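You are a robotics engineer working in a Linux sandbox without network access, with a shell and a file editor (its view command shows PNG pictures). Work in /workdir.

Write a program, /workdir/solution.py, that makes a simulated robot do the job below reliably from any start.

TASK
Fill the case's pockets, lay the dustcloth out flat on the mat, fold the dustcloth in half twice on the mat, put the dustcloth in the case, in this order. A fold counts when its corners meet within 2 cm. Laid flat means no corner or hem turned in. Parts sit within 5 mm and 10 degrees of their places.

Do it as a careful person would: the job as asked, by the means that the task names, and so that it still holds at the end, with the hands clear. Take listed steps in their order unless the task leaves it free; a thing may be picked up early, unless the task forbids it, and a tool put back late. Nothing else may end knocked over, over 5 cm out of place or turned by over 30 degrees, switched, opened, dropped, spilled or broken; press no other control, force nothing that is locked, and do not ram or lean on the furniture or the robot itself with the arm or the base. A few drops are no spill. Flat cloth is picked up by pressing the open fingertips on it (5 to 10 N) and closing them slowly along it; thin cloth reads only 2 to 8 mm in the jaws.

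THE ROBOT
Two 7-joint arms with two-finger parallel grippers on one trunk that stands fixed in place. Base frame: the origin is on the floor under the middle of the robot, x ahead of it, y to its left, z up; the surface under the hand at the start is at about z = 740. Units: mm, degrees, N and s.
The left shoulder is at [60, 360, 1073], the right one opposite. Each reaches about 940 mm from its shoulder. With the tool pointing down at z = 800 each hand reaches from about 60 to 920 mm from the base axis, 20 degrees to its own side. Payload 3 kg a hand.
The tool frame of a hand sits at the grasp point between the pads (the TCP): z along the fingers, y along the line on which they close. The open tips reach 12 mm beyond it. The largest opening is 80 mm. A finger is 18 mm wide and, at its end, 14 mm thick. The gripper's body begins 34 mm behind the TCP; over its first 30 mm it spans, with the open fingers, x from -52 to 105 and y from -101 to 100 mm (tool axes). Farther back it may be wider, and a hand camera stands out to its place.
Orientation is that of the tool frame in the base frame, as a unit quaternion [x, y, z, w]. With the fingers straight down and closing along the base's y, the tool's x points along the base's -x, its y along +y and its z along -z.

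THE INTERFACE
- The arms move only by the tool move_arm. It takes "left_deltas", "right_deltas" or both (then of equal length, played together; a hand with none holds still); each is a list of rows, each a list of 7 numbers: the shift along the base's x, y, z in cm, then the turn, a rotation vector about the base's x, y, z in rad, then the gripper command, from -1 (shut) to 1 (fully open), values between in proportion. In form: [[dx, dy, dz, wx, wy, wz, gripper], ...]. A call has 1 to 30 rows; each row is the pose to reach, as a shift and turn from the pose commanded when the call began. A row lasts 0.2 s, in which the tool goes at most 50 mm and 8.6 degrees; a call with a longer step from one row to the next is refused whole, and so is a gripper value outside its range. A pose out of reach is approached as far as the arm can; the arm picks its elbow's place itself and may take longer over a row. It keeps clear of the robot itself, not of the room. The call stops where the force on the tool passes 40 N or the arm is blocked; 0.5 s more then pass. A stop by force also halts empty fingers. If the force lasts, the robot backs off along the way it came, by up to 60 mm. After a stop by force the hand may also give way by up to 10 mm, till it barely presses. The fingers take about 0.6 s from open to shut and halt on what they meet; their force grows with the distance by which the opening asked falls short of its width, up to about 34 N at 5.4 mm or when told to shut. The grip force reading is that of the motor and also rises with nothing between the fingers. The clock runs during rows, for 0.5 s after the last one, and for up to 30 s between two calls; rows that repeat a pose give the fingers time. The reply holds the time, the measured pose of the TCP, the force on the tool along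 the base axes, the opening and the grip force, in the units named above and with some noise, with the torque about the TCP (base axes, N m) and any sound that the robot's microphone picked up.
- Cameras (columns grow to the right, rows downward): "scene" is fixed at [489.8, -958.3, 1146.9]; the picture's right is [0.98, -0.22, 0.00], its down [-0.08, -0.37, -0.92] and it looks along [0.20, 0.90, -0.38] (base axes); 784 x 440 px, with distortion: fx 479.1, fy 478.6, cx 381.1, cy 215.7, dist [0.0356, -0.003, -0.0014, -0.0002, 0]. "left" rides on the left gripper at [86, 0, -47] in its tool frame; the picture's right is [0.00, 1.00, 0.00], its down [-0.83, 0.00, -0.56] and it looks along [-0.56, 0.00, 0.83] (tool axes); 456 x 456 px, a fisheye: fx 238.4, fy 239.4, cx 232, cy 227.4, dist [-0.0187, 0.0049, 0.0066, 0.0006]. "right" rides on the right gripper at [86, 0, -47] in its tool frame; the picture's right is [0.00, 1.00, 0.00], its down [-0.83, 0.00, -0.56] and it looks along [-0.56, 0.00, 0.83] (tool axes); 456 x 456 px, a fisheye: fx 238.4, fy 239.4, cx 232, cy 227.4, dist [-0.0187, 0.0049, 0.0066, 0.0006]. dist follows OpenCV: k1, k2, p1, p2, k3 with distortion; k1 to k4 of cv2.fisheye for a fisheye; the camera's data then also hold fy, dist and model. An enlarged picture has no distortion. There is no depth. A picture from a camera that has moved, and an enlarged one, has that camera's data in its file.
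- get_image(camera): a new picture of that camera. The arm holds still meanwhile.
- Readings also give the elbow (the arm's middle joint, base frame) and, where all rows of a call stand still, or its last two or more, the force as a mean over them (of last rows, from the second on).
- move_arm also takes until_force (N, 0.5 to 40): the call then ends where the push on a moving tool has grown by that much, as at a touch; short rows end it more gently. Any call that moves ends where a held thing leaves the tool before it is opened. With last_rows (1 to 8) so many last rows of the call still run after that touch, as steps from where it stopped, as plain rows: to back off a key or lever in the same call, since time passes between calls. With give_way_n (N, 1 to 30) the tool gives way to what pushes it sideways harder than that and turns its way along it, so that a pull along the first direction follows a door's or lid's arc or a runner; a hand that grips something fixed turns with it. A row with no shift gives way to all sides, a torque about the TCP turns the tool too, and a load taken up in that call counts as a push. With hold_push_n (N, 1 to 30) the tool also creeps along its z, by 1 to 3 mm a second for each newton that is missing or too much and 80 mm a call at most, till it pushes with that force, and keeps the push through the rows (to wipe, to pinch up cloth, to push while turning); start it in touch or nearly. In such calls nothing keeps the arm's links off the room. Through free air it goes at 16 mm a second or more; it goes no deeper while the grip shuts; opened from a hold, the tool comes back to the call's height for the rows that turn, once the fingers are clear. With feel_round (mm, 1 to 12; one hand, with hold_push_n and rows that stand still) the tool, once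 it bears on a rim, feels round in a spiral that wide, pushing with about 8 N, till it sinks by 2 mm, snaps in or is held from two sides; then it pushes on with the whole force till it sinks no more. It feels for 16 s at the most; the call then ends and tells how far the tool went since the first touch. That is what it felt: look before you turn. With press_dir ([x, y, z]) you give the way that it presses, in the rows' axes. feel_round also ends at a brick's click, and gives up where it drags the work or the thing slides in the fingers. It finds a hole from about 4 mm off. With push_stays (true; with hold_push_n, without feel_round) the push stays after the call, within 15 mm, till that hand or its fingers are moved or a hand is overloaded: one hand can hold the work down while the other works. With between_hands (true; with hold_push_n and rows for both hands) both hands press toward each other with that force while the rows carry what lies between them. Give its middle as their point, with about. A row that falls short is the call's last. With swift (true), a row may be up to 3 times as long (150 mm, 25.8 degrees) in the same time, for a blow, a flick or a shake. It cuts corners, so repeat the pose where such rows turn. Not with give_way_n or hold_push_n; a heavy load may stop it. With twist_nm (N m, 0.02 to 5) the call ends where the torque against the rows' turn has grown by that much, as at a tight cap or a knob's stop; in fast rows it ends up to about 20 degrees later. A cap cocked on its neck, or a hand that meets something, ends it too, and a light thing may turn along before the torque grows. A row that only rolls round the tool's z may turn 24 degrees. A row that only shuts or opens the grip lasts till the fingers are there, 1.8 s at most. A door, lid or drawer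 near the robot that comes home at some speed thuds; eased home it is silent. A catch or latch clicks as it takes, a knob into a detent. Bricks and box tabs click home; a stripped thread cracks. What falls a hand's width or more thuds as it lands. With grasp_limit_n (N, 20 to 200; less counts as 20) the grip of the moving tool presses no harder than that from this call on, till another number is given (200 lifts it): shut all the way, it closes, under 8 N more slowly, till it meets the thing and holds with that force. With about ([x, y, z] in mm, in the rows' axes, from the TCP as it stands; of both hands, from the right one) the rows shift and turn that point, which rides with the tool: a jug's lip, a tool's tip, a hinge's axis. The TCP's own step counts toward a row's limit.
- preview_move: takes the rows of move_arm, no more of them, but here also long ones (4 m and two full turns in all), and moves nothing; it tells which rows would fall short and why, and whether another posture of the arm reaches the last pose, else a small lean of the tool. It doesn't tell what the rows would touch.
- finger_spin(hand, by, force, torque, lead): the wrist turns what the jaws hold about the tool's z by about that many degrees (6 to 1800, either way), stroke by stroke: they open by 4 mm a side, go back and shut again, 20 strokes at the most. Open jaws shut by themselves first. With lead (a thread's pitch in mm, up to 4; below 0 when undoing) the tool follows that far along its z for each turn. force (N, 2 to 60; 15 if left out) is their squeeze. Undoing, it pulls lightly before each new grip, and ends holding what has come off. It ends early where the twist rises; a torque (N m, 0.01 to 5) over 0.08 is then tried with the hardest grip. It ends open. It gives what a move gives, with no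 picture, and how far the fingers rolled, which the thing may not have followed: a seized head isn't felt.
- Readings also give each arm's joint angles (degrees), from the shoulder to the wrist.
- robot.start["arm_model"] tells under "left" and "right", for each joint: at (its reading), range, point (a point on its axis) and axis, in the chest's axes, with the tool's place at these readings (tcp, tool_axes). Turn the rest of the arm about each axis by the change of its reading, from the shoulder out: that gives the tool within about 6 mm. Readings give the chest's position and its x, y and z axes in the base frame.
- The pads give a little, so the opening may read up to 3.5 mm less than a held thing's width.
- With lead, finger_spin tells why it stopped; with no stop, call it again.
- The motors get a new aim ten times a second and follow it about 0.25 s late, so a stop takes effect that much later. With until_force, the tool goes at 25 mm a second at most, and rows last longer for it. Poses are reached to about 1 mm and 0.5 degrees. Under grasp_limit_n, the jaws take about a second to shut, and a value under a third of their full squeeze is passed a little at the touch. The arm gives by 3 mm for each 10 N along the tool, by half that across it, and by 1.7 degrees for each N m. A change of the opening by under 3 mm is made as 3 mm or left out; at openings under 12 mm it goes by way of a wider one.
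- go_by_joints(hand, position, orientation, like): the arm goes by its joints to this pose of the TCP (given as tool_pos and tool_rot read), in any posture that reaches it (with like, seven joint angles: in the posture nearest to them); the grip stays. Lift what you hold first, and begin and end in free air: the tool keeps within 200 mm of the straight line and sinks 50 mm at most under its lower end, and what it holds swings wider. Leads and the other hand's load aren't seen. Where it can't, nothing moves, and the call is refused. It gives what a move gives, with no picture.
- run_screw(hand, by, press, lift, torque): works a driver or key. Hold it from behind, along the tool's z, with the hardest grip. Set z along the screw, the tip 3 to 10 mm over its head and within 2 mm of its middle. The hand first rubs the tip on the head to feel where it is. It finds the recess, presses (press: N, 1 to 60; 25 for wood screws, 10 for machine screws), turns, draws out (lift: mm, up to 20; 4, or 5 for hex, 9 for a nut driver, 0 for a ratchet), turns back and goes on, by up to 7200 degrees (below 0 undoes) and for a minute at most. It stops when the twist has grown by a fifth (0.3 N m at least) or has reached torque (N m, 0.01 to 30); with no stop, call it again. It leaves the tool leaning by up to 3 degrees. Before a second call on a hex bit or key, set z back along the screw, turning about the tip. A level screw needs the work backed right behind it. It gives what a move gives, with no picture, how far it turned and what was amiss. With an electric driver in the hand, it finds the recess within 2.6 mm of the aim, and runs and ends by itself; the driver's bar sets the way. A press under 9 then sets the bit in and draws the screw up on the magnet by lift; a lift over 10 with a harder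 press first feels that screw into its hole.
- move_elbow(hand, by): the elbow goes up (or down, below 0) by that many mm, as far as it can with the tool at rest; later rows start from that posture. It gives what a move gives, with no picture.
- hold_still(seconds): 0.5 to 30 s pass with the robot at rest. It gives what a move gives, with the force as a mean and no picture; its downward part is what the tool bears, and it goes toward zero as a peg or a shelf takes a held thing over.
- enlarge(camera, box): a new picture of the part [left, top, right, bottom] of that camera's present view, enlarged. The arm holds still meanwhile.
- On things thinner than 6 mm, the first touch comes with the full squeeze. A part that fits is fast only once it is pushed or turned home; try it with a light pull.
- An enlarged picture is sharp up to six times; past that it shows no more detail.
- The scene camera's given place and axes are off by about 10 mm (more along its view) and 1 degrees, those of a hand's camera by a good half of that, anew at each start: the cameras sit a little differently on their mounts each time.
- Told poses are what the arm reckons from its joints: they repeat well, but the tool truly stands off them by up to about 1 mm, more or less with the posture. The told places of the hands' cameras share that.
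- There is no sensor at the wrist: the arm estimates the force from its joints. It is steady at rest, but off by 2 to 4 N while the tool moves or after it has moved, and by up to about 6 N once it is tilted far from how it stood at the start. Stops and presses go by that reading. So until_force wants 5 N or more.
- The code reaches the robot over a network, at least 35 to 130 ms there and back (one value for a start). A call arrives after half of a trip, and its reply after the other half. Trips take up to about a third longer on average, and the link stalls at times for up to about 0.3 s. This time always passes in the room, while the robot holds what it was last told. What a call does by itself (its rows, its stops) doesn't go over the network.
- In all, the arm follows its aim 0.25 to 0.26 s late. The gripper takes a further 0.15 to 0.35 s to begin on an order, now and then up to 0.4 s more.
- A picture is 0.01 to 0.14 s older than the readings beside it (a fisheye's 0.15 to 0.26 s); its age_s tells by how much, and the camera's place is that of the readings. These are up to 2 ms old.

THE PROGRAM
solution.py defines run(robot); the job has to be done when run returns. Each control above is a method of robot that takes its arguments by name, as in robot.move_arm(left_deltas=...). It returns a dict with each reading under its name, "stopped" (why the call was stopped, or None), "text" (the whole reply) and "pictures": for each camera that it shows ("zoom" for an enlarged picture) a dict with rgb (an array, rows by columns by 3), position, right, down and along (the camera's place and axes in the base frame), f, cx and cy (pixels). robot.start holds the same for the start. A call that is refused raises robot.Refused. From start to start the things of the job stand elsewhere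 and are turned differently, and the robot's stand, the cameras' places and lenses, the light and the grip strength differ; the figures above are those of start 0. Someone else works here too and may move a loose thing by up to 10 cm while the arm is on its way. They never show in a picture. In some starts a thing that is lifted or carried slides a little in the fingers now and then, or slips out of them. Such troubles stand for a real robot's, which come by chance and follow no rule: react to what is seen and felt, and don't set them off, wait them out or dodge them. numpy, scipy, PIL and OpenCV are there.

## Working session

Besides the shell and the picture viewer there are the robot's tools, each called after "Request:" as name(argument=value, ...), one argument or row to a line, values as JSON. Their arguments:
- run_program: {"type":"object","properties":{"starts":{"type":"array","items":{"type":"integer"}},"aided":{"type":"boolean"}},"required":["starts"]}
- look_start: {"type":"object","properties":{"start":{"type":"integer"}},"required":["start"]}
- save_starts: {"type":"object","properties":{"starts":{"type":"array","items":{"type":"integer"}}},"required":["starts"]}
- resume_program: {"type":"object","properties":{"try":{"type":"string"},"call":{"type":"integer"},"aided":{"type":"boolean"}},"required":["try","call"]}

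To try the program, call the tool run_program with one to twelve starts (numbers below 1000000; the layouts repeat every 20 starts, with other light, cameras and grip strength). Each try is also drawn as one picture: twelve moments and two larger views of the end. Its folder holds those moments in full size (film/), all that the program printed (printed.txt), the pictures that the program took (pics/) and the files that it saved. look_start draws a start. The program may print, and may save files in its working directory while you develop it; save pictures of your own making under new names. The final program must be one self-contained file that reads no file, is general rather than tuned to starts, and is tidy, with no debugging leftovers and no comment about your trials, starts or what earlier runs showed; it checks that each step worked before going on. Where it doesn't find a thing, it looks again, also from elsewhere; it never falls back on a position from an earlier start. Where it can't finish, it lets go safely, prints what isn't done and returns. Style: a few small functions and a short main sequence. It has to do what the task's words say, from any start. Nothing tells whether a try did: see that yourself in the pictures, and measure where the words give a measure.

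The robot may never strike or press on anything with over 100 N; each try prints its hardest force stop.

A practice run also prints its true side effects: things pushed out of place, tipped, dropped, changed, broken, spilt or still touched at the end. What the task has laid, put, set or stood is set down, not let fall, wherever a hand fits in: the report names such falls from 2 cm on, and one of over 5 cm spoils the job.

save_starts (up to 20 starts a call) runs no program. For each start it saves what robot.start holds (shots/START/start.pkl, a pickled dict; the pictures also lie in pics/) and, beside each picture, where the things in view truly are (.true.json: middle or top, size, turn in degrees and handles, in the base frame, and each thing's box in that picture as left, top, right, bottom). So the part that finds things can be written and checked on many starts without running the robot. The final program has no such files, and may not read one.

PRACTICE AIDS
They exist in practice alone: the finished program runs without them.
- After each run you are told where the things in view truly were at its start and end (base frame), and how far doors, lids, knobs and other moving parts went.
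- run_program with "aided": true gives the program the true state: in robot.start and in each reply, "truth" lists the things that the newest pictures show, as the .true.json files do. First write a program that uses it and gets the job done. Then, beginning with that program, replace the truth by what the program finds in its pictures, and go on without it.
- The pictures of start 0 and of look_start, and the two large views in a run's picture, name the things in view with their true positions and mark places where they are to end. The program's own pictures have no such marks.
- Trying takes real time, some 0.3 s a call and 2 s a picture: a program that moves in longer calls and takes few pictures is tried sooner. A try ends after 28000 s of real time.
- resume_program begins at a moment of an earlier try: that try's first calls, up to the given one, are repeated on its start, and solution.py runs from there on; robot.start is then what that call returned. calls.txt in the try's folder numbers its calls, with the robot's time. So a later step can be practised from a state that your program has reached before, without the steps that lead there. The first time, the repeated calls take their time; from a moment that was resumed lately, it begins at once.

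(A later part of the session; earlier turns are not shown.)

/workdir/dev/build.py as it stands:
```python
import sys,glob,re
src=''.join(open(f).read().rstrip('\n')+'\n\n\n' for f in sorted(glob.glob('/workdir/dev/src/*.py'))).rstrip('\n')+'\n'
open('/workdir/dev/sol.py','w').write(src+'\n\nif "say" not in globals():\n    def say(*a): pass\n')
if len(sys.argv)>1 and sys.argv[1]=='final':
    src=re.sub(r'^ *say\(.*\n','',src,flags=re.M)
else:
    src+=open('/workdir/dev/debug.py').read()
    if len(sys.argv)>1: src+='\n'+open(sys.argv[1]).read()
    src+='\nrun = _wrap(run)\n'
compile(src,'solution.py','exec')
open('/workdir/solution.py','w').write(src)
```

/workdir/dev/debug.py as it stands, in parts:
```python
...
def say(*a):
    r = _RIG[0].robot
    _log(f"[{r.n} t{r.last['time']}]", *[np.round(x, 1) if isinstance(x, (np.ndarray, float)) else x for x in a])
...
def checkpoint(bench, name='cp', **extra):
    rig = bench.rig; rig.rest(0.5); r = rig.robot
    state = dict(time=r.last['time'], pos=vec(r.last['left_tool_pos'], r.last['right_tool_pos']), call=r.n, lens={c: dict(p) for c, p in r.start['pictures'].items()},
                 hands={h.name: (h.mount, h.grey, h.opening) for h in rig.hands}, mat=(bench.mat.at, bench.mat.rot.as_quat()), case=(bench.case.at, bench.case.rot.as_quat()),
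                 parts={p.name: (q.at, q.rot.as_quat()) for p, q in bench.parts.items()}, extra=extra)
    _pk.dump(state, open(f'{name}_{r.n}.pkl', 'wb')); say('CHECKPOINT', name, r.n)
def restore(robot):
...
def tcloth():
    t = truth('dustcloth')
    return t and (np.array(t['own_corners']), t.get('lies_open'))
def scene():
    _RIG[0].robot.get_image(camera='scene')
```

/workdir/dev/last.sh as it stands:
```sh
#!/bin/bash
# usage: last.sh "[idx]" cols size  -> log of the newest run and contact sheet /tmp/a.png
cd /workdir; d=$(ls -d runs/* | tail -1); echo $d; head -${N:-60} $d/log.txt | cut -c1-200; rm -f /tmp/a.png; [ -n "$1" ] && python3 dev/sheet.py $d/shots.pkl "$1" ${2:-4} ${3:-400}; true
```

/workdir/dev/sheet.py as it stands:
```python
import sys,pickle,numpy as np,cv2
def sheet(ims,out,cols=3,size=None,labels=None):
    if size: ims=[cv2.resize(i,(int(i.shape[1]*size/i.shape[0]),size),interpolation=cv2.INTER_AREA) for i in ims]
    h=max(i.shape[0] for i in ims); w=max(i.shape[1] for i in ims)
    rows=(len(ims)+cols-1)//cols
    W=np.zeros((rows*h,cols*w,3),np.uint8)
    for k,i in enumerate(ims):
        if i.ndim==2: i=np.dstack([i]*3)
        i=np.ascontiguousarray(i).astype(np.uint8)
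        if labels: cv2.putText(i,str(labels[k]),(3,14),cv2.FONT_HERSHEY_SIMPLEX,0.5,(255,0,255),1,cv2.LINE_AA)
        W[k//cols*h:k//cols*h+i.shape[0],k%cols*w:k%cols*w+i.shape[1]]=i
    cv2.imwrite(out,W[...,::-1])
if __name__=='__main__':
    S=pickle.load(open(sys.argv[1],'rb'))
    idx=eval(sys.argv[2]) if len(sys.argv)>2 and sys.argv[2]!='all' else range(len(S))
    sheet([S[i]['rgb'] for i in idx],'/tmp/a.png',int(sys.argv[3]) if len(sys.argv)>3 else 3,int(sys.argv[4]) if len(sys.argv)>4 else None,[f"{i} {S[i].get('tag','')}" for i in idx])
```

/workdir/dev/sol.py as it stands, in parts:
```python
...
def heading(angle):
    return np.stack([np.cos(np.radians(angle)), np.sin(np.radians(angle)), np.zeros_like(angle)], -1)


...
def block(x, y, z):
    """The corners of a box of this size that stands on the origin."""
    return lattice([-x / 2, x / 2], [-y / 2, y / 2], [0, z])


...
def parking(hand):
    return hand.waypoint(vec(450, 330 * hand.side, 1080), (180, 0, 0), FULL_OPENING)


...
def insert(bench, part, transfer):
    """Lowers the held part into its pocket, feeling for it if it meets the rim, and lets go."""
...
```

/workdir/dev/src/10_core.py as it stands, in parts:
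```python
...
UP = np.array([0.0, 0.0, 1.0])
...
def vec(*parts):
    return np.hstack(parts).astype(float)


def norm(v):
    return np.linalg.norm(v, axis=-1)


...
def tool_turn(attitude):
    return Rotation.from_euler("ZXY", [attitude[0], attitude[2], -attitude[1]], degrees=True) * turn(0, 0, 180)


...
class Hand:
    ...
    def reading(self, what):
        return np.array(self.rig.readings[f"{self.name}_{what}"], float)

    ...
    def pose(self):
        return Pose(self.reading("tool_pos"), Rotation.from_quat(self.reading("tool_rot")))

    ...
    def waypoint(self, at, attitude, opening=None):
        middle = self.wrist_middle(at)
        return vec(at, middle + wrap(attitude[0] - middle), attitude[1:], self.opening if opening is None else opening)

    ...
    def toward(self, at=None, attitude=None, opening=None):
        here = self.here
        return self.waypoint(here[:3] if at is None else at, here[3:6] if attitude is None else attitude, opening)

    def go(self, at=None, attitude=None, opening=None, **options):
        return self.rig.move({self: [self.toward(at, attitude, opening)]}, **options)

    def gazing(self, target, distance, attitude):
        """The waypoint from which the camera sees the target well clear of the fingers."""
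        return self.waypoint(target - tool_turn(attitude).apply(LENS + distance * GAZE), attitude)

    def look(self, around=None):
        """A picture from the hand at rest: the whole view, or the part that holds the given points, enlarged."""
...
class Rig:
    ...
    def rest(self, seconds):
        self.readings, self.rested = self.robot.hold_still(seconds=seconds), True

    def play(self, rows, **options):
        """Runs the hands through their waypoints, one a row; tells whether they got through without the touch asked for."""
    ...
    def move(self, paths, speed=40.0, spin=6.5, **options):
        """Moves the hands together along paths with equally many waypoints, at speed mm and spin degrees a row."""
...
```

Request:
resume_program(
  try="runs/013_start4",
  call=219,
  aided=true,
)

```text
start 4: the program crashed; ended at 323 s after 3 calls; force stops 1, the hardest at 40 N; side effects: dust cloth is still touched; picture: runs/015_start4/film.png
truly, at the start (base frame, mm): grease pot middle [625.0, 47.0, 763.0], turned 94.0 degrees; thread lock bottle middle [718.0, 119.0, 782.0], turned 86.0 degrees; tape roll middle [808.0, -160.0, 754.0], turned -58.0 degrees; wax stick middle [802.0, 55.0, 773.0], turned -166.0 degrees; bit box middle [664.0, -173.0, 756.0], turned 96.0 degrees; short screwdriver middle [761.0, -34.0, 756.0], turned -142.0 degrees; dustcloth middle [804.0, 258.0, 764.0], its own corners [[733.0, 298.0, 741.0], [778.0, 188.0, 740.0], [819.0, 167.0, 741.0], [877.0, 369.0, 743.0]], 24% lying open; mat top [745.0, -50.0, 742.0], turned -90.0 degrees; case top [676.0, -410.0, 744.0], turned -90.0 degrees
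truly, at the end (base frame, mm): grease pot middle [888.0, -325.0, 793.0], turned 45.0 degrees; thread lock bottle middle [894.0, -399.0, 812.0], turned 52.0 degrees; tape roll middle [814.0, -332.0, 784.0], turned -87.0 degrees; wax stick middle [814.0, -404.0, 803.0], turned 169.0 degrees; bit box middle [812.0, -482.0, 786.0], turned 90.0 degrees; short screwdriver middle [891.0, -480.0, 794.0], turned 135.0 degrees; dustcloth middle [677.0, 77.0, 763.0], its own corners [[674.0, 135.0, 743.0], [711.0, -121.0, 752.0], [689.0, 19.0, 743.0], [695.0, 281.0, 776.0]], 34% lying open; mat top [745.0, -50.0, 742.0], turned -90.0 degrees; case top [676.0, -410.0, 744.0], turned -90.0 degrees; blue kit case middle [750.0, -410.0, 763.0], turned -90.0 degrees; leaflet middle [1067.0, -87.0, 873.0], turned -91.0 degrees
truly, parts that move: bottom left fixings cabinet drawer slides from 0 (shut) to 125 (open) mm: 0 at the start, 0 to 0 on the way, 0 at the end
Traceback (most recent call last):
  File "solution.py", line 925, in run
    try: fn(rec)
         ~~^^^^^
  File "solution.py", line 971, in run
    pinch(R,c+[-1,22,0],(-90,0,0),40); R.look()
    ~~~~~^^^^^^^^^^^^^^^^^^^^^^^^^^^^
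  File "solution.py", line 963, in pinch
    rig.play({hand:[hand.toward(opening=o) for o in np.linspace(opening,0,rows)]+[hand.toward(opening=0)]*2},hold_push_n=push,press_dir=[0,0,-1])
    ~~~~~~~~^^^^^^^^^^^^^^^^^^^^^^^^^^^^^^^^^^^^^^^^^^^^^^^^^^^^^^^^^^^^^^^^^^^^^^^^^^^^^^^^^^^^^^^^^^^^^^^^^^^^^^^^^^^^^^^^^^^^^^^^^^^^^^^^^^^^^
  File "solution.py", line 331, in play
    raise Mishap(stop)
<run_path>.Mishap: stopped in row 2 (right hand): the force on the tool passed its limit at 40 N (the readings are from after the stop); the commanded pose is now the measured one
```

```bash
cd /workdir; dev/last.sh "[0,2,4,3]" 2 400
```

```text
runs/015_start4
restored /workdir/runs/013_start4/cpx_219.pkl 0.19999999999997725
[221 t321.6] touch [713.4 -99.  754.7] [ 0.4 -2.2  1.9]
   [stop] 222 stopped in row 2 (right hand): the force on the tool passed its limit 
real 15 cpu 1Traceback (most recent call last):
  File "/workdir/dev/sheet.py", line 16, in <module>
    sheet([S[i]['rgb'] for i in idx],'/tmp/a.png',int(sys.argv[3]) if len(sys.argv)>3 else 3,int(sys.argv[4]) if len(sys.argv)>4 else None,[f"{i} {S[i].get('tag','')}" for i in idx])
           ~^^^
IndexError: list index out of range
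```

View /tmp/a.png

```text
The path /tmp/a.png does not exist. Please provide a valid path.
```

```bash
cd /workdir && tail -4 runs/015_start4/calls.txt; python3 -c "
import cv2
a=cv2.imread('runs/015_start4/film.png'); print(a.shape); cv2.imwrite('/tmp/a.png',a[590:])"
```

```text
219 314.7 s hold_still
220 319.9 s move_arm
221 321.6 s move_arm
222 323.1 s move_arm
(1000, 1280, 3)
```

View /tmp/a.png

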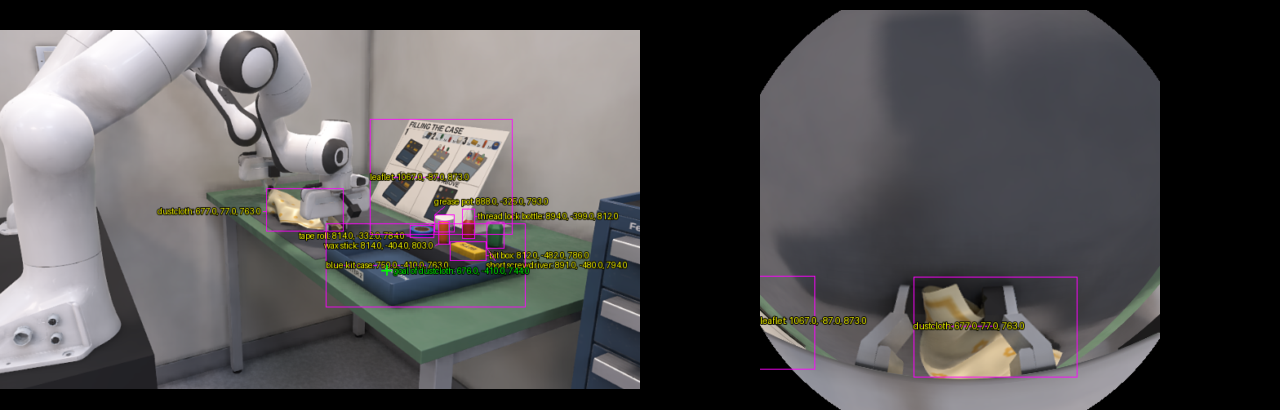

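```bash
cd /workdir && cat > dev/x3.py <<'E'
MAX_CALLS, MAX_REAL = 120, 400
def brief(rig): return [l for l in rig.readings['text'].split('\n') if not l.startswith(('left','chest','time','right_joint','right_elbow','right_tool_rot'))]
def run(robot):
    bench=restore(robot); rig=bench.rig; L,R=rig.hands
    for xy,op,mode in (((800,-120),40,0),((800,-120),40,1),((800,-120),24,0),((713,-99),40,1)):
        at=vec(xy,754); att=(-90,0,0)
        rig.move({R:[R.waypoint(vec(at[:2],max(R.pose.at[2],at[2]+60)),att,op),R.waypoint(at+15*UP,att,op)]})
        R.go(at-12*UP,att,until_force=6); say(brief(rig))
        try:
            if mode: rig.play({R:[R.toward()]*3},hold_push_n=7); say('pressed',R.pose.at,R.reading('contact_force'))
            rig.play({R:[R.toward(opening=o) for o in np.linspace(op,0,10)]+[R.toward(opening=0)]*2},hold_push_n=7,**({} if mode else dict(press_dir=[0,0,-1])))
        except Mishap as m: say('MISHAP')
        say(brief(rig))
        R.go(R.pose.at+60*UP); say(R.reading('width'))
    checkpoint(bench,'cpx')
E
python3 dev/build.py dev/x3.py
```

```text
(no output)
```

Request:
resume_program(
  try="runs/013_start4",
  call=219,
  aided=true,
)

```text
start 4: the program crashed; ended at 322 s after 2 calls; force stops 1, the hardest at 40 N; side effects: dust cloth is still touched; picture: runs/016_start4/film.png
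truly, at the start (base frame, mm): grease pot middle [625.0, 47.0, 763.0], turned 94.0 degrees; thread lock bottle middle [718.0, 119.0, 782.0], turned 86.0 degrees; tape roll middle [808.0, -160.0, 754.0], turned -58.0 degrees; wax stick middle [802.0, 55.0, 773.0], turned -166.0 degrees; bit box middle [664.0, -173.0, 756.0], turned 96.0 degrees; short screwdriver middle [761.0, -34.0, 756.0], turned -142.0 degrees; dustcloth middle [804.0, 258.0, 764.0], its own corners [[733.0, 298.0, 741.0], [778.0, 188.0, 740.0], [819.0, 167.0, 741.0], [877.0, 369.0, 743.0]], 24% lying open; mat top [745.0, -50.0, 742.0], turned -90.0 degrees; case top [676.0, -410.0, 744.0], turned -90.0 degrees
truly, at the end (base frame, mm): grease pot middle [888.0, -325.0, 793.0], turned 45.0 degrees; thread lock bottle middle [894.0, -399.0, 812.0], turned 52.0 degrees; tape roll middle [814.0, -332.0, 784.0], turned -87.0 degrees; wax stick middle [814.0, -404.0, 803.0], turned 169.0 degrees; bit box middle [812.0, -482.0, 786.0], turned 90.0 degrees; short screwdriver middle [891.0, -480.0, 794.0], turned 135.0 degrees; dustcloth middle [677.0, 77.0, 763.0], its own corners [[674.0, 135.0, 743.0], [714.0, -121.0, 752.0], [689.0, 19.0, 743.0], [695.0, 281.0, 776.0]], 33% lying open; case top [676.0, -410.0, 744.0], turned -90.0 degrees; leaflet middle [1067.0, -87.0, 873.0], turned -91.0 degrees; blue kit case middle [750.0, -410.0, 763.0], turned -90.0 degrees
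Traceback (most recent call last):
  File "solution.py", line 925, in run
    try: fn(rec)
         ~~^^^^^
  File "solution.py", line 963, in run
    R.go(at-12*UP,att,until_force=6); say(brief(rig))
    ~~~~^^^^^^^^^^^^^^^^^^^^^^^^^^^^
  File "solution.py", line 280, in go
    return self.rig.move({self: [self.toward(at, attitude, opening)]}, **options)
           ~~~~~~~~~~~~~^^^^^^^^^^^^^^^^^^^^^^^^^^^^^^^^^^^^^^^^^^^^^^^^^^^^^^^^^
  File "solution.py", line 344, in move
    if not self.play(dict(zip(paths, chunk.swapaxes(0, 1))), **options):
           ~~~~~~~~~^^^^^^^^^^^^^^^^^^^^^^^^^^^^^^^^^^^^^^^^^^^^^^^^^^^
  File "solution.py", line 331, in play
    raise Mishap(stop)
<run_path>.Mishap: stopped in row 1 (right hand): the force on the tool passed its limit at 40 N (the readings are from after the stop); the commanded pose is now the measured one
```

```bash
cd /workdir; d=$(ls -d runs/* | tail -1); head -30 $d/log.txt | cut -c1-420
```

```text
restored /workdir/runs/013_start4/cpx_219.pkl 0.19999999999997725
   [stop] 221 stopped in row 1 (right hand): the force on the tool passed its limit 
real 12 cpu 1
```

```bash
cd /workdir && cat > dev/x3.py <<'E'
MAX_CALLS, MAX_REAL = 120, 400
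def brief(rig): return [l for l in rig.readings['text'].split('\n') if not l.startswith(('left','chest','time','right_joint','right_elbow','right_tool_rot','right_ft'))]
def run(robot):
    bench=restore(robot); rig=bench.rig; L,R=rig.hands
    for xy,op,mode,sp in (((800,-120),40,0,1.0),((800,-120),40,1,1.5),((800,-120),24,2,1.0),((713,-99),40,1,1.0)):
        at=vec(xy,754); att=(-90,0,0)
        rig.move({R:[R.waypoint(vec(at[:2],max(R.pose.at[2],at[2]+60)),att,op),R.waypoint(at+10*UP,att,op)]})
        try:
            R.go(at-8*UP,att,until_force=5,speed=sp); say(brief(rig))
            if mode: R.go(R.pose.at-1.5*UP,speed=0.5); say('pressed',R.pose.at,R.reading('contact_force'))
            rig.play({R:[R.toward(opening=o) for o in np.linspace(op,0,10)]+[R.toward(opening=0)]*2},**({} if mode==2 else dict(hold_push_n=7)))
        except Mishap as m: say('MISHAP')
        say(brief(rig))
        R.go(R.pose.at+60*UP); say(R.reading('width'))
    checkpoint(bench,'cpx')
E
python3 dev/build.py dev/x3.py
```

```text
(no output)
```

Request:
resume_program(
  try="runs/013_start4",
  call=219,
  aided=true,
)

```text
start 4: the program ran to its end; ended at 357 s after 20 calls; force stops 2, the hardest at 40 N; side effects: dust cloth is still touched; picture: runs/017_start4/film.png
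truly, at the start (base frame, mm): grease pot middle [625.0, 47.0, 763.0], turned 94.0 degrees; thread lock bottle middle [718.0, 119.0, 782.0], turned 86.0 degrees; tape roll middle [808.0, -160.0, 754.0], turned -58.0 degrees; wax stick middle [802.0, 55.0, 773.0], turned -166.0 degrees; bit box middle [664.0, -173.0, 756.0], turned 96.0 degrees; short screwdriver middle [761.0, -34.0, 756.0], turned -142.0 degrees; dustcloth middle [804.0, 258.0, 764.0], its own corners [[733.0, 298.0, 741.0], [778.0, 188.0, 740.0], [819.0, 167.0, 741.0], [877.0, 369.0, 743.0]], 24% lying open; mat top [745.0, -50.0, 742.0], turned -90.0 degrees; case top [676.0, -410.0, 744.0], turned -90.0 degrees
truly, at the end (base frame, mm): grease pot middle [888.0, -325.0, 793.0], turned 45.0 degrees; thread lock bottle middle [894.0, -399.0, 812.0], turned 52.0 degrees; tape roll middle [814.0, -332.0, 784.0], turned -87.0 degrees; wax stick middle [814.0, -404.0, 803.0], turned 169.0 degrees; bit box middle [812.0, -482.0, 786.0], turned 90.0 degrees; short screwdriver middle [891.0, -480.0, 794.0], turned 135.0 degrees; dustcloth middle [678.0, 77.0, 762.0], its own corners [[674.0, 135.0, 743.0], [720.0, -121.0, 752.0], [689.0, 19.0, 743.0], [695.0, 281.0, 776.0]], 34% lying open; mat top [745.0, -50.0, 742.0], turned -90.0 degrees; case top [676.0, -410.0, 744.0], turned -90.0 degrees; blue kit case middle [750.0, -410.0, 763.0], turned -90.0 degrees; leaflet middle [1067.0, -87.0, 873.0], turned -91.0 degrees
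```

```bash
cd /workdir; d=$(ls -d runs/* | tail -1); head -30 $d/log.txt | cut -c1-420
```

```text
restored /workdir/runs/013_start4/cpx_219.pkl 0.19999999999997725
[221 t323.1] ['right_tool_pos: [800.2, -120.1, 754.8]', 'right_contact_force: [1.8, -0.7, 2.1]', 'right_width: 39.9', 'right_grasp_force: 0.1', "right joints allow a turn about the tool's z of: [200.0, -150.0]", "stopped in row 12 (right hand): the force on the tool changed by as much as was asked; the commanded pose now lies on the row's line, as far along as the tool got"]
   [stop] 222 stopped in row 3 (right hand): the force on the tool passed its limit 
[222 t324.6] MISHAP
[222 t324.6] ['right_tool_pos: [801.0, -120.0, 754.7]', 'right_contact_force: [-0.8, -0.3, 0.5]', 'right_mean force: [0.06, -1.13, 6.15]', 'right_width: 30.7', 'right_grasp_force: 0.0', "right joints allow a turn about the tool's z of: [200.0, -150.0]", 'stops so far: 1, the hardest at 40 N', 'stopped in row 3 (right hand): the force on the tool passed its limit at 40 N (the readings are from after the stop); the com
[223 t326.1] 0.0
[225 t329.9] ['right_tool_pos: [800.0, -120.1, 754.6]', 'right_contact_force: [0.5, -0.5, -0.8]', 'right_width: 39.9', 'right_grasp_force: 0.0', "right joints allow a turn about the tool's z of: [200.0, -150.0]", 'stops so far: 1, the hardest at 40 N', "stopped in row 10 (right hand): the force on the tool changed by as much as was asked; the commanded pose now lies on the row's line, as far along as the tool got"]
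[226 t331.0] pressed [ 800.1 -120.1  754.6] [ 0.6 -0.7  1.6]
[227 t335.0] ['right_tool_pos: [800.3, -119.8, 754.6]', 'right_contact_force: [1.0, 0.8, 6.8]', 'right_mean force: [-0.06, -0.65, 7.35]', 'right_width: 0.0', 'right_grasp_force: 30.8', "right joints allow a turn about the tool's z of: [200.0, -150.0]", 'stops so far: 1, the hardest at 40 N']
[228 t336.0] 0.0
[230 t340.6] ['right_tool_pos: [800.0, -119.6, 754.4]', 'right_contact_force: [1.7, -2.1, -0.1]', 'right_width: 24.1', 'right_grasp_force: 0.1', "right joints allow a turn about the tool's z of: [200.0, -150.0]", 'stops so far: 1, the hardest at 40 N', "stopped in row 15 (right hand): the force on the tool changed by as much as was asked; the commanded pose now lies on the row's line, as far along as the tool got"]
[231 t341.8] pressed [ 800.2 -119.7  754.4] [ 0.4 -2.4  4.6]
[232 t346.2] ['right_tool_pos: [799.9, -119.2, 754.4]', 'right_contact_force: [-0.3, -1.3, 5.8]', 'right_mean force: [0.72, -2.25, 5.18]', 'right_width: 0.0', 'right_grasp_force: 32.2', "right joints allow a turn about the tool's z of: [200.0, -150.0]", 'stops so far: 1, the hardest at 40 N']
[233 t347.2] 0.0
[235 t352.0] ['right_tool_pos: [713.4, -98.9, 754.7]', 'right_contact_force: [0.1, -2.0, 1.1]', 'right_width: 39.9', 'right_grasp_force: 0.1', "right joints allow a turn about the tool's z of: [210.0, -170.0]", 'stops so far: 1, the hardest at 40 N', "stopped in row 13 (right hand): the force on the tool changed by as much as was asked; the commanded pose now lies on the row's line, as far along as the tool got"]
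[236 t353.1] pressed [713.4 -98.9 754.6] [-0.3 -2.2  3.4]
   [stop] 237 stopped in row 2 (right hand): the force on the tool passed its limit 
[237 t354.5] MISHAP
[237 t354.5] ['right_tool_pos: [713.5, -98.9, 754.6]', 'right_contact_force: [1.7, -1.4, 0.2]', 'right_mean force: [-2.15, -2.99, 7.51]', 'right_width: 35.0', 'right_grasp_force: 0.0', "right joints allow a turn about the tool's z of: [210.0, -170.0]", 'stops so far: 2, the hardest at 40 N', 'stopped in row 2 (right hand): the force on the tool passed its limit at 40 N (the readings are from after the stop); the comm
[238 t355.9] 0.0
[239 t357.0] CHECKPOINT cpx 239
real 83 cpu 1
```

```bash
cd /workdir && cat > dev/xp.py <<'E'
MAX_CALLS, MAX_REAL = 150, 500
def pinch(spots, opening=30, press=2.0, rows=10, floor=742):
    rig=next(iter(spots)).rig; W={}
    for hand,(point,attitude) in spots.items():
        tip=tool_turn(attitude).apply([0,0,12]); l=np.radians(attitude[1])
        at=vec(point[:2]-tip[:2],floor+0.6+12*np.cos(l)+9*abs(np.sin(l)))
        W[hand]=hand.waypoint(at,attitude,opening)
    rig.move({h:[vec(w[:2],max(h.pose.at[2],w[2]+60),w[3:]),w+vec(0,0,13,0,0,0,0)] for h,w in W.items()})
    for h,w in W.items():
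        h.go(w[:3]-4*UP,w[3:6],until_force=5,speed=1.2); z=h.pose.at[2]
        h.go(h.pose.at-press*UP,speed=0.7)
        say('touch',h.name,z-w[2],h.reading('contact_force'))
    rig.play({h:[h.toward(opening=o) for o in np.linspace(opening,0,rows)]+[h.toward(opening=0)]*2 for h in W})
    for h in W: say('pinched',h.pose.at,h.reading('width'),h.reading('contact_force'))
def tc():
    t=tcloth(); return t and (t[0].astype(int).tolist(),t[1])
E
cat dev/xp.py > dev/x3.py; cat >> dev/x3.py <<'E'
def run(robot):
    bench=restore(robot); rig=bench.rig; L,R=rig.hands
    c=vec(714,-121,742)
    pinch({R:(c+[-1,22,0],(-90,0,0))},40); R.look()
    rig.move({L:[L.toward(vec(680,190,1000),(90,0,0))],R:[R.toward(vec(680,-170,1000),(-90,0,0))]},speed=20)
    rig.rest(1.0); scene(); L.look(); say(tc(),L.reading('width'),R.reading('width'),L.reading('contact_force'),R.reading('contact_force'))
    for y in (10,20,30):
        R.go(vec(680,-170-y,1000)); rig.rest(0.6); say(y,L.reading('width'),R.reading('width'),L.reading('contact_force'),R.reading('contact_force'))
    scene(); say(tc())
    R.go(vec(680,-175,1000))
    checkpoint(bench,'cpx')
    rig.move({L:[L.toward(vec(780,190,980)),L.toward(vec(780,190,930)),L.toward(vec(600,190,765))],R:[R.toward(vec(780,-175,980)),R.toward(vec(780,-175,930)),R.toward(vec(600,-175,765))]},speed=20)
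    rig.move({h:[h.toward(opening=40)]*3+[h.toward(h.pose.at+100*UP,opening=80)] for h in rig.hands})
    rig.move({R:[R.gazing(vec(700,0,742),380,(0,15,0))],L:[parking(L)]}); R.look(); say(tc()); scene()
    checkpoint(bench,'cpx')
E
python3 dev/build.py dev/x3.py
```

```text
(no output)
```

Request:
resume_program(
  try="runs/013_start4",
  call=219,
  aided=true,
)

```text
start 4: the program ran to its end; ended at 363 s after 26 calls; force stops 0; side effects: none; picture: runs/018_start4/film.png
truly, at the start (base frame, mm): grease pot middle [625.0, 47.0, 763.0], turned 94.0 degrees; thread lock bottle middle [718.0, 119.0, 782.0], turned 86.0 degrees; tape roll middle [808.0, -160.0, 754.0], turned -58.0 degrees; wax stick middle [802.0, 55.0, 773.0], turned -166.0 degrees; bit box middle [664.0, -173.0, 756.0], turned 96.0 degrees; short screwdriver middle [761.0, -34.0, 756.0], turned -142.0 degrees; dustcloth middle [804.0, 258.0, 764.0], its own corners [[733.0, 298.0, 741.0], [778.0, 188.0, 740.0], [819.0, 167.0, 741.0], [877.0, 369.0, 743.0]], 24% lying open; mat top [745.0, -50.0, 742.0], turned -90.0 degrees; case top [676.0, -410.0, 744.0], turned -90.0 degrees
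truly, at the end (base frame, mm): grease pot middle [888.0, -325.0, 793.0], turned 45.0 degrees; thread lock bottle middle [894.0, -399.0, 812.0], turned 52.0 degrees; tape roll middle [814.0, -332.0, 784.0], turned -87.0 degrees; wax stick middle [814.0, -404.0, 803.0], turned 169.0 degrees; bit box middle [812.0, -482.0, 786.0], turned 90.0 degrees; short screwdriver middle [891.0, -480.0, 794.0], turned 135.0 degrees; dustcloth middle [656.0, 0.0, 747.0], its own corners [[787.0, 58.0, 743.0], [555.0, -191.0, 742.0], [807.0, -70.0, 753.0], [608.0, 209.0, 743.0]], 54% lying open; mat top [745.0, -50.0, 742.0], turned -90.0 degrees; case top [676.0, -410.0, 744.0], turned -90.0 degrees
```

```bash
cd /workdir; dev/last.sh "[0,2,4,3]" 2 400
```

```text
runs/018_start4
restored /workdir/runs/013_start4/cpx_219.pkl 0.19999999999997725
[222 t324.3] touch right 0.0 [-0.1 -0.4  6.4]
[223 t335.1] pinched [712.1 -98.7 754.5] 2.0 [ 0.6 -0.3  7.5]
[229 t341.0] ([[687, 60, 795], [668, -180, 1010], [697, -64, 776], [691, 197, 985]], 0.22) 1.7 2.0 [0.3 1.6 0.5] [ 1.4 -1.9 -0.4]
[231 t343.1] 10 1.7 2.0 [0.3 2.2 0.7] [ 3.3 -1.9 -0.1]
[233 t345.0] 20 1.7 2.0 [-0.5  1.2 -0.2] [ 1.4 -0.1  0.8]
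[235 t347.1] 30 1.7 2.0 [-0.8  0.9 -0.4] [ 1.7  0.7 -0.5]
[236 t347.1] ([[670, 41, 806], [667, -210, 1012], [693, -75, 785], [692, 196, 985]], 0.19)
[238 t349.0] CHECKPOINT cpx 238
[243 t361.6] ([[787, 58, 743], [555, -191, 742], [807, -70, 753], [608, 209, 743]], 0.54)
[245 t362.8] CHECKPOINT cpx 245
real 83 cpu 1
```

View /tmp/a.png

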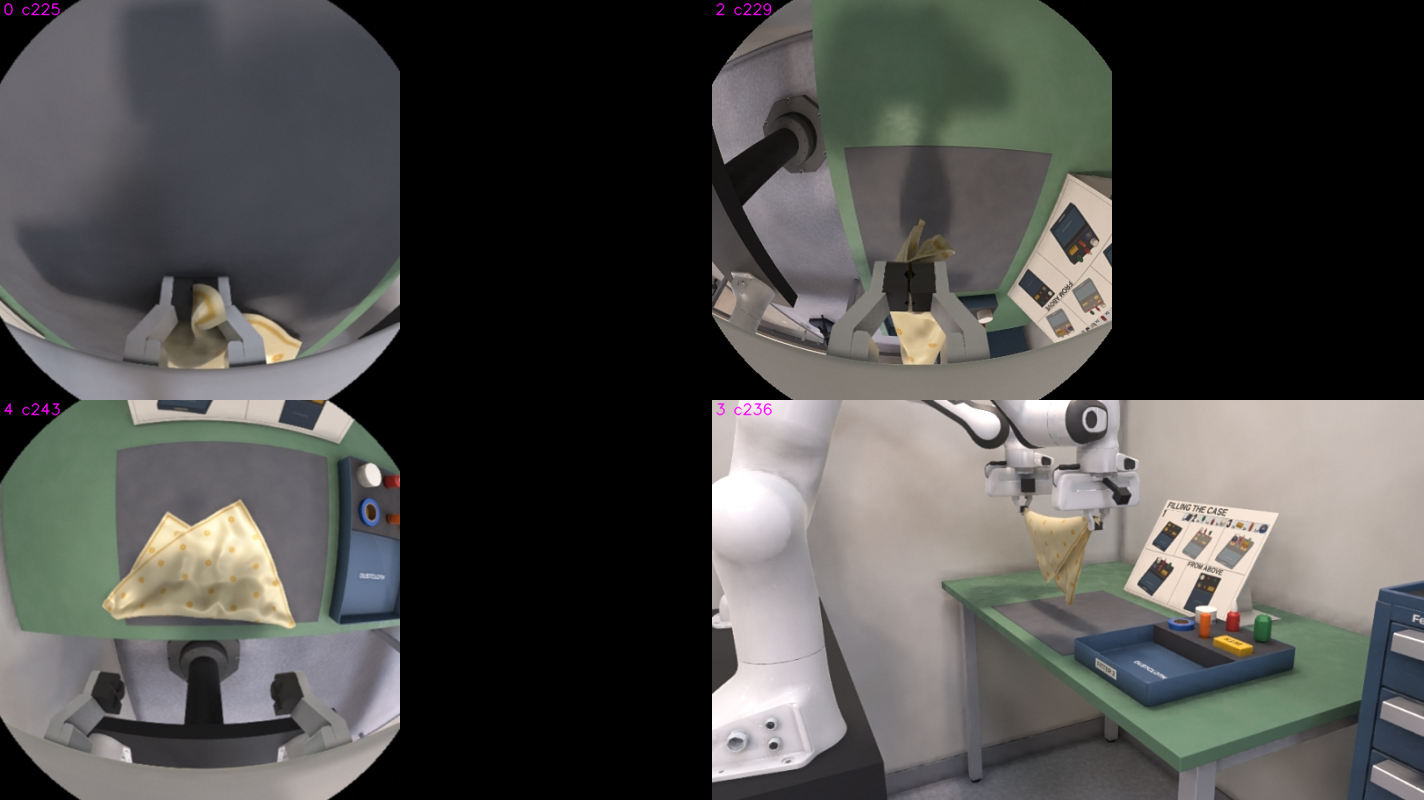

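```bash
cd /workdir && python3 - <<'E'
p='dev/xp.py'; s=open(p).read()
s=s.replace("rows=10,","rows=4,").replace("[h.toward(opening=o) for o in np.linspace(opening,0,rows)]+[h.toward(opening=0)]*2","[h.toward(opening=o) for o in np.linspace(opening,12,rows)[1:]]+[h.toward(opening=0)]*2")
s+='''def top(rig,z=380):
    L,R=rig.hands
    rig.move({h:[h.toward(h.pose.at+60*UP)] for h in rig.hands})
    rig.move({R:[R.gazing(vec(730,-20,742),z,(0,20,0))],L:[L.waypoint(vec(500,330,1050),(0,0,0))]}); v=R.look(vec(730,-20,742)+block(340,420,0)); say(tc()); return v
def release(rig,hands,away=None):
    rig.move({h:[h.toward(opening=30)]*2+[h.toward(h.pose.at+40*UP+(away[h] if away else 0),opening=30)] for h in hands},speed=10)
'''
open(p,'w').write(s)
E
cat dev/xp.py > dev/x3.py; cat >> dev/x3.py <<'E'
def run(robot):
    bench=restore(robot); rig=bench.rig; L,R=rig.hands
    rig.move({R:[R.waypoint(vec(560,-250,900),(-90,0,0))]})
    pinch({L:(vec(787,58,742)+20*heading(183.),(3,10,0)),R:(vec(555,-191,742)+22*heading(60.),(-120,0,0))},26)
    rig.move({L:[L.toward(vec(740,90,900),(45,0,0)),L.toward(vec(720,130,1080),(90,0,0))],R:[R.toward(vec(600,-175,900),(-100,0,0)),R.toward(vec(720,-170,1080),(-90,0,0))]},speed=20)
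    rig.rest(1.0); scene(); say(tc(),L.reading('width'),R.reading('width'),L.reading('contact_force'),R.reading('contact_force'))
    checkpoint(bench,'cpx')
    rig.move({h:[h.waypoint(vec(860,y,1060),(90*h.side,0,-30*h.side)),h.waypoint(vec(860,y,990),(90*h.side,0,-30*h.side)),h.waypoint(vec(610,y,760),(110*h.side,0,0))] for h,y in ((L,135),(R,-175))},speed=20)
    scene(); say(tc())
    release(rig,rig.hands); top(rig)
    checkpoint(bench,'cpx')
E
python3 dev/build.py dev/x3.py; python3 - <<'E'
import sys; sys.path.insert(0,'/workdir/dev')
from sol import *
print(tool_turn((90,0,-30)).apply(UP), tool_turn((-90,0,30)).apply(UP))
E
```

```text
[ 5.00000000e-01 -5.55111512e-17 -8.66025404e-01] [ 5.00000000e-01  8.32667268e-17 -8.66025404e-01]
```

Request:
resume_program(
  try="runs/018_start4",
  call=245,
  aided=true,
)

```text
start 4: the program ran to its end; ended at 411 s after 20 calls; force stops 0; side effects: none; picture: runs/019_start4/film.png
truly, at the start (base frame, mm): grease pot middle [625.0, 47.0, 763.0], turned 94.0 degrees; thread lock bottle middle [718.0, 119.0, 782.0], turned 86.0 degrees; tape roll middle [808.0, -160.0, 754.0], turned -58.0 degrees; wax stick middle [802.0, 55.0, 773.0], turned -166.0 degrees; bit box middle [664.0, -173.0, 756.0], turned 96.0 degrees; short screwdriver middle [761.0, -34.0, 756.0], turned -142.0 degrees; dustcloth middle [804.0, 258.0, 764.0], its own corners [[733.0, 298.0, 741.0], [778.0, 188.0, 740.0], [819.0, 167.0, 741.0], [877.0, 369.0, 743.0]], 24% lying open; mat top [745.0, -50.0, 742.0], turned -90.0 degrees; case top [676.0, -410.0, 744.0], turned -90.0 degrees
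truly, at the end (base frame, mm): grease pot middle [888.0, -325.0, 793.0], turned 45.0 degrees; thread lock bottle middle [894.0, -399.0, 812.0], turned 52.0 degrees; tape roll middle [814.0, -332.0, 784.0], turned -87.0 degrees; wax stick middle [814.0, -404.0, 803.0], turned 169.0 degrees; bit box middle [812.0, -482.0, 786.0], turned 90.0 degrees; short screwdriver middle [891.0, -480.0, 794.0], turned 135.0 degrees; dustcloth middle [649.0, 0.0, 747.0], its own corners [[787.0, 58.0, 743.0], [556.0, -201.0, 747.0], [799.0, -63.0, 752.0], [590.0, 205.0, 741.0]], 54% lying open; mat top [745.0, -50.0, 742.0], turned -90.0 degrees; case top [676.0, -410.0, 744.0], turned -90.0 degrees; leaflet middle [1067.0, -87.0, 873.0], turned -91.0 degrees
```

```bash
cd /workdir; dev/last.sh "[0,1,2]" 3 400
```

```text
runs/019_start4
restored /workdir/runs/018_start4/cpx_245.pkl 0.33166247903548857
[250 t380.2] touch left 1.0 [-0.8  1.   5. ]
[252 t384.3] touch right 2.4 [ 1.9 -1.7  5.3]
[253 t386.8] pinched [764.9  56.7 757.1] 0.0 [-0.2 -0.5  0.7]
[253 t386.8] pinched [ 566.7 -171.7  756.4] 0.0 [ 2.6 -2.2  2.9]
[256 t393.6] ([[787, 58, 743], [557, -200, 744], [805, -74, 752], [608, 209, 743]], 0.54) 0.0 0.0 [-0.5 -0.8 -0.9] [ 0.9 -1.6  0.1]
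[257 t394.7] CHECKPOINT cpx 257
[259 t401.1] ([[787, 58, 743], [557, -200, 744], [804, -71, 753], [602, 208, 746]], 0.54)
[264 t409.8] ([[787, 58, 743], [556, -201, 747], [799, -63, 752], [590, 205, 741]], 0.54)
[265 t411.0] CHECKPOINT cpx 265
real 53 cpu 1
```

View /tmp/a.png

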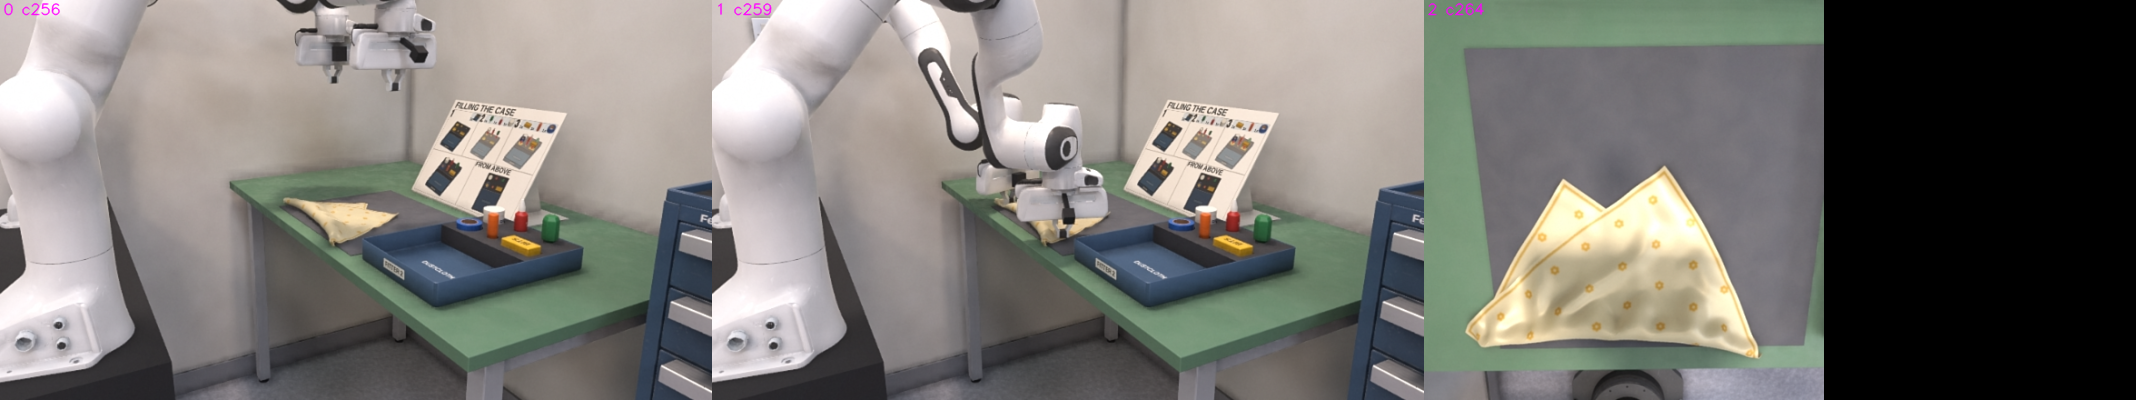

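```bash
cd /workdir && cat > dev/xp.py <<'E'
MAX_CALLS, MAX_REAL = 200, 600
def pinch(hand, point, attitude, opening=30, press=2.0, rows=10, push=7, floor=742, last=0):
    rig=hand.rig; h=hand
    tip=tool_turn(attitude).apply([0,0,12]); l=np.radians(attitude[1])
    w=hand.waypoint(vec(point[:2]-tip[:2],floor+0.6+12*np.cos(l)+9*abs(np.sin(l))),attitude,opening)
    far=norm(h.pose.at[:2]-w[:2])>10
    rig.move({h:[vec(w[:2],max(h.pose.at[2],w[2]+(60 if far else 12)),w[3:]),w+vec(0,0,12,0,0,0,0)]})
    h.go(w[:3]-4*UP,w[3:6],until_force=5,speed=1.5); z=h.pose.at[2]
    h.go(h.pose.at-press*UP,speed=0.7); f=h.reading('contact_force')[2]; t=rig.readings['time']
    try: rig.play({h:[h.toward(opening=o) for o in np.linspace(opening,last,rows)]+[h.toward(opening=0)]*2},**(dict(hold_push_n=push,press_dir=[0,0,-1]) if push else {}))
    except Mishap: say('MISHAP')
    say('pinch',h.name,point[:2],attitude,dict(op=opening,press=press,rows=rows,push=push,last=last),'touch',z-w[2],f,'end',h.pose.at[2]-w[2],h.reading('contact_force')[2],'dt',rig.readings['time']-t,'WIDTH',h.reading('width'))
    return h.reading('width')>0.6
def tc():
    t=tcloth(); return t and (t[0].astype(int).tolist(),t[1])
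def top(rig,z=380):
    L,R=rig.hands
    rig.move({h:[h.toward(h.pose.at+60*UP)] for h in rig.hands})
    rig.move({R:[R.gazing(vec(730,-20,742),z,(0,20,0))],L:[L.waypoint(vec(500,330,1050),(0,0,0))]}); v=R.look(vec(730,-20,742)+block(340,420,0)); say(tc()); return v
def release(rig,hands,away=None):
    rig.move({h:[h.toward(opening=30)]*2+[h.toward(h.pose.at+40*UP+(away[h] if away else 0),opening=30)] for h in hands},speed=10)
E
cat dev/xp.py > dev/x3.py; cat >> dev/x3.py <<'E'
def run(robot):
    bench=restore(robot); rig=bench.rig; L,R=rig.hands
    rig.move({R:[R.waypoint(vec(560,-250,900),(-90,0,0))]})
    for op,inset in ((26,20),(34,26),(44,30)):
        if pinch(L,vec(787,58,742)+inset*heading(183.),(3,10,0),op): break
    for op,inset in ((30,22),(40,26),(50,30)):
        if pinch(R,vec(555,-191,742)+inset*heading(60.),(-120,0,0),op): break
    L.look(); R.look()
    rig.move({L:[L.toward(vec(740,90,900),(45,0,0)),L.toward(vec(720,130,1080),(90,0,0))],R:[R.toward(vec(600,-175,900),(-100,0,0)),R.toward(vec(720,-170,1080),(-90,0,0))]},speed=20)
    rig.rest(1.0); scene(); say(tc(),L.reading('width'),R.reading('width'),L.reading('contact_force'),R.reading('contact_force'))
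    checkpoint(bench,'cpx')
    rig.move({h:[h.waypoint(vec(860,y,1060),(90*h.side,0,-30*h.side)),h.waypoint(vec(860,y,990),(90*h.side,0,-30*h.side)),h.waypoint(vec(610,y,760),(110*h.side,0,0))] for h,y in ((L,135),(R,-175))},speed=20)
    scene(); say(tc())
    release(rig,rig.hands); top(rig)
    checkpoint(bench,'cpx')
E
python3 dev/build.py dev/x3.py; python3 - <<'E'
p='/workdir/dev/sheet.py'; s=open(p).read()
s=s.replace("    h=max(i.shape[0] for i in ims); w=","    if size: ims=[i[:,max(0,(i.shape[1]-size)//2):][:,:size] for i in ims]\n    h=max(i.shape[0] for i in ims); w=")
open(p,'w').write(s)
E
```

```text
(no output)
```

Request:
resume_program(
  try="runs/018_start4",
  call=245,
  aided=true,
)

```text
start 4: the program ran to its end; ended at 424 s after 25 calls; force stops 0; side effects: none; picture: runs/020_start4/film.png
truly, at the start (base frame, mm): grease pot middle [625.0, 47.0, 763.0], turned 94.0 degrees; thread lock bottle middle [718.0, 119.0, 782.0], turned 86.0 degrees; tape roll middle [808.0, -160.0, 754.0], turned -58.0 degrees; wax stick middle [802.0, 55.0, 773.0], turned -166.0 degrees; bit box middle [664.0, -173.0, 756.0], turned 96.0 degrees; short screwdriver middle [761.0, -34.0, 756.0], turned -142.0 degrees; dustcloth middle [804.0, 258.0, 764.0], its own corners [[733.0, 298.0, 741.0], [778.0, 188.0, 740.0], [819.0, 167.0, 741.0], [877.0, 369.0, 743.0]], 24% lying open; mat top [745.0, -50.0, 742.0], turned -90.0 degrees; case top [676.0, -410.0, 744.0], turned -90.0 degrees
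truly, at the end (base frame, mm): grease pot middle [888.0, -325.0, 793.0], turned 45.0 degrees; thread lock bottle middle [894.0, -399.0, 812.0], turned 52.0 degrees; tape roll middle [814.0, -332.0, 784.0], turned -87.0 degrees; wax stick middle [814.0, -404.0, 803.0], turned 169.0 degrees; bit box middle [812.0, -482.0, 786.0], turned 90.0 degrees; short screwdriver middle [891.0, -480.0, 794.0], turned 135.0 degrees; dustcloth middle [756.0, -152.0, 756.0], its own corners [[799.0, -209.0, 744.0], [593.0, -188.0, 752.0], [845.0, -253.0, 743.0], [698.0, -9.0, 743.0]], 34% lying open; mat top [745.0, -50.0, 742.0], turned -90.0 degrees; case top [676.0, -410.0, 744.0], turned -90.0 degrees; leaflet middle [1067.0, -87.0, 873.0], turned -91.0 degrees
```

```bash
cd /workdir; sed -i 's/cut -c1-200/cut -c1-240/' dev/last.sh; dev/last.sh "range(5)" 5 320
```

```text
runs/020_start4
restored /workdir/runs/018_start4/cpx_245.pkl 0.33166247903548857
[251 t389.6] pinch left [767.  57.] (3, 10, 0) {'op': 26, 'press': 2.0, 'rows': 10, 'push': 7, 'last': 0} touch 1.0 6.5 end 0.8 6.8 dt 9.9 WIDTH 1.7
[255 t399.0] pinch right [ 566.  -171.9] (-120, 0, 0) {'op': 30, 'press': 2.0, 'rows': 10, 'push': 7, 'last': 0} touch 1.9 5.6 end 2.8 10.3 dt 3.2 WIDTH 2.0
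[261 t406.1] ([[736, -189, 743], [719, -195, 1074], [692, -250, 813], [651, 42, 748]], 0.16) 0.0 2.0 [ 0.  -0.3 -1.4] [-0.3 -0.3  0.2]
[262 t407.2] CHECKPOINT cpx 262
[264 t413.8] ([[798, -209, 745], [601, -198, 758], [845, -253, 743], [698, -9, 744]], 0.34)
[269 t423.1] ([[799, -209, 744], [593, -188, 752], [845, -253, 743], [698, -9, 743]], 0.34)
[270 t424.3] CHECKPOINT cpx 270
real 101 cpu 1
```

View /tmp/a.png

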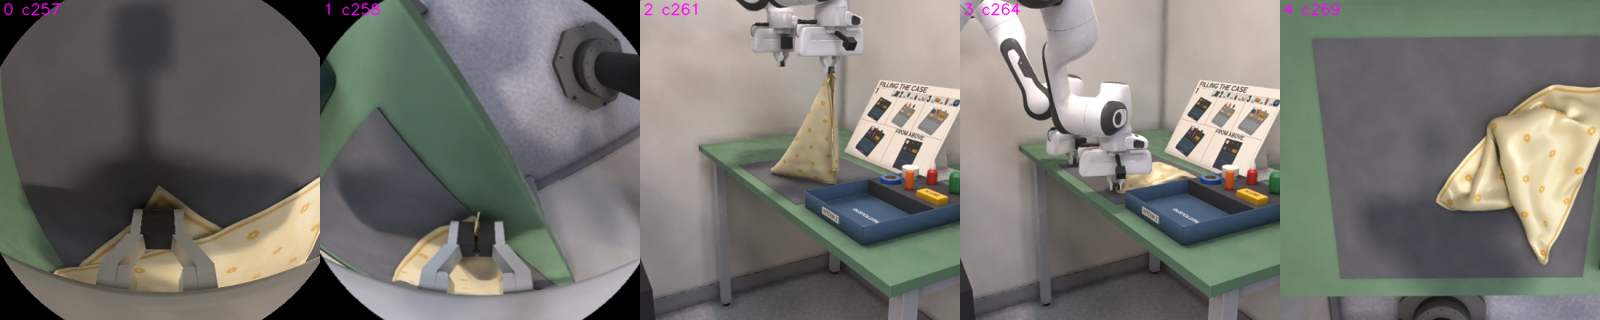

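```bash
cd /workdir && python3 - <<'E'
p='dev/xp.py'; s=open(p).read()
s=s.replace("    except Mishap: say('MISHAP')\n","    except Mishap: say('MISHAP')\n    t=rig.readings['time']-t; z1=h.pose.at[2]; f1=h.reading('contact_force')[2]; h.go(h.pose.at+8*UP,speed=4)\n")
s=s.replace("'end',h.pose.at[2]-w[2],h.reading('contact_force')[2],'dt',rig.readings['time']-t","'end',z1-w[2],f1,'dt',t")
s=s.replace("[h.toward(opening=o) for o in np.linspace(opening,last,rows)]+[h.toward(opening=0)]*2","[h.toward(h.pose.at+vec(0.05*(k%2+1),0,0),opening=o) for k,o in enumerate([*np.linspace(opening,last,rows),0,0,0])]")
s=s.replace("dict(op=opening,press=press,rows=rows,push=push,last=last)","(opening,press,rows,push,last)")
open(p,'w').write(s)
E
cat dev/xp.py > dev/x3.py; cat >> dev/x3.py <<'E'
def run(robot):
    bench=restore(robot); rig=bench.rig; L,R=rig.hands
    rig.move({R:[R.waypoint(vec(560,-250,900),(-90,0,0))]})
    for op,inset,att,rows in ((26,20,(3,0,0),10),(40,28,(3,0,0),10),(40,28,(3,10,0),10),(50,34,(3,0,0),12),(50,34,(3,15,0),12),(40,30,(93,0,0),10),(34,22,(93,0,0),10),(50,28,(93,0,0),12)):
        scene(); c=tcloth()[0][0]
        pinch(L,c+inset*heading(183.),att,op,rows=rows); L.look(); say(tc())
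        rig.move({L:[L.toward(L.pose.at-6*UP),L.toward(L.pose.at-6*UP,opening=op),L.toward(L.pose.at-6*UP,opening=op),L.toward(L.pose.at+30*UP,opening=op)]},speed=10)
E
python3 dev/build.py dev/x3.py
```

```text
(no output)
```

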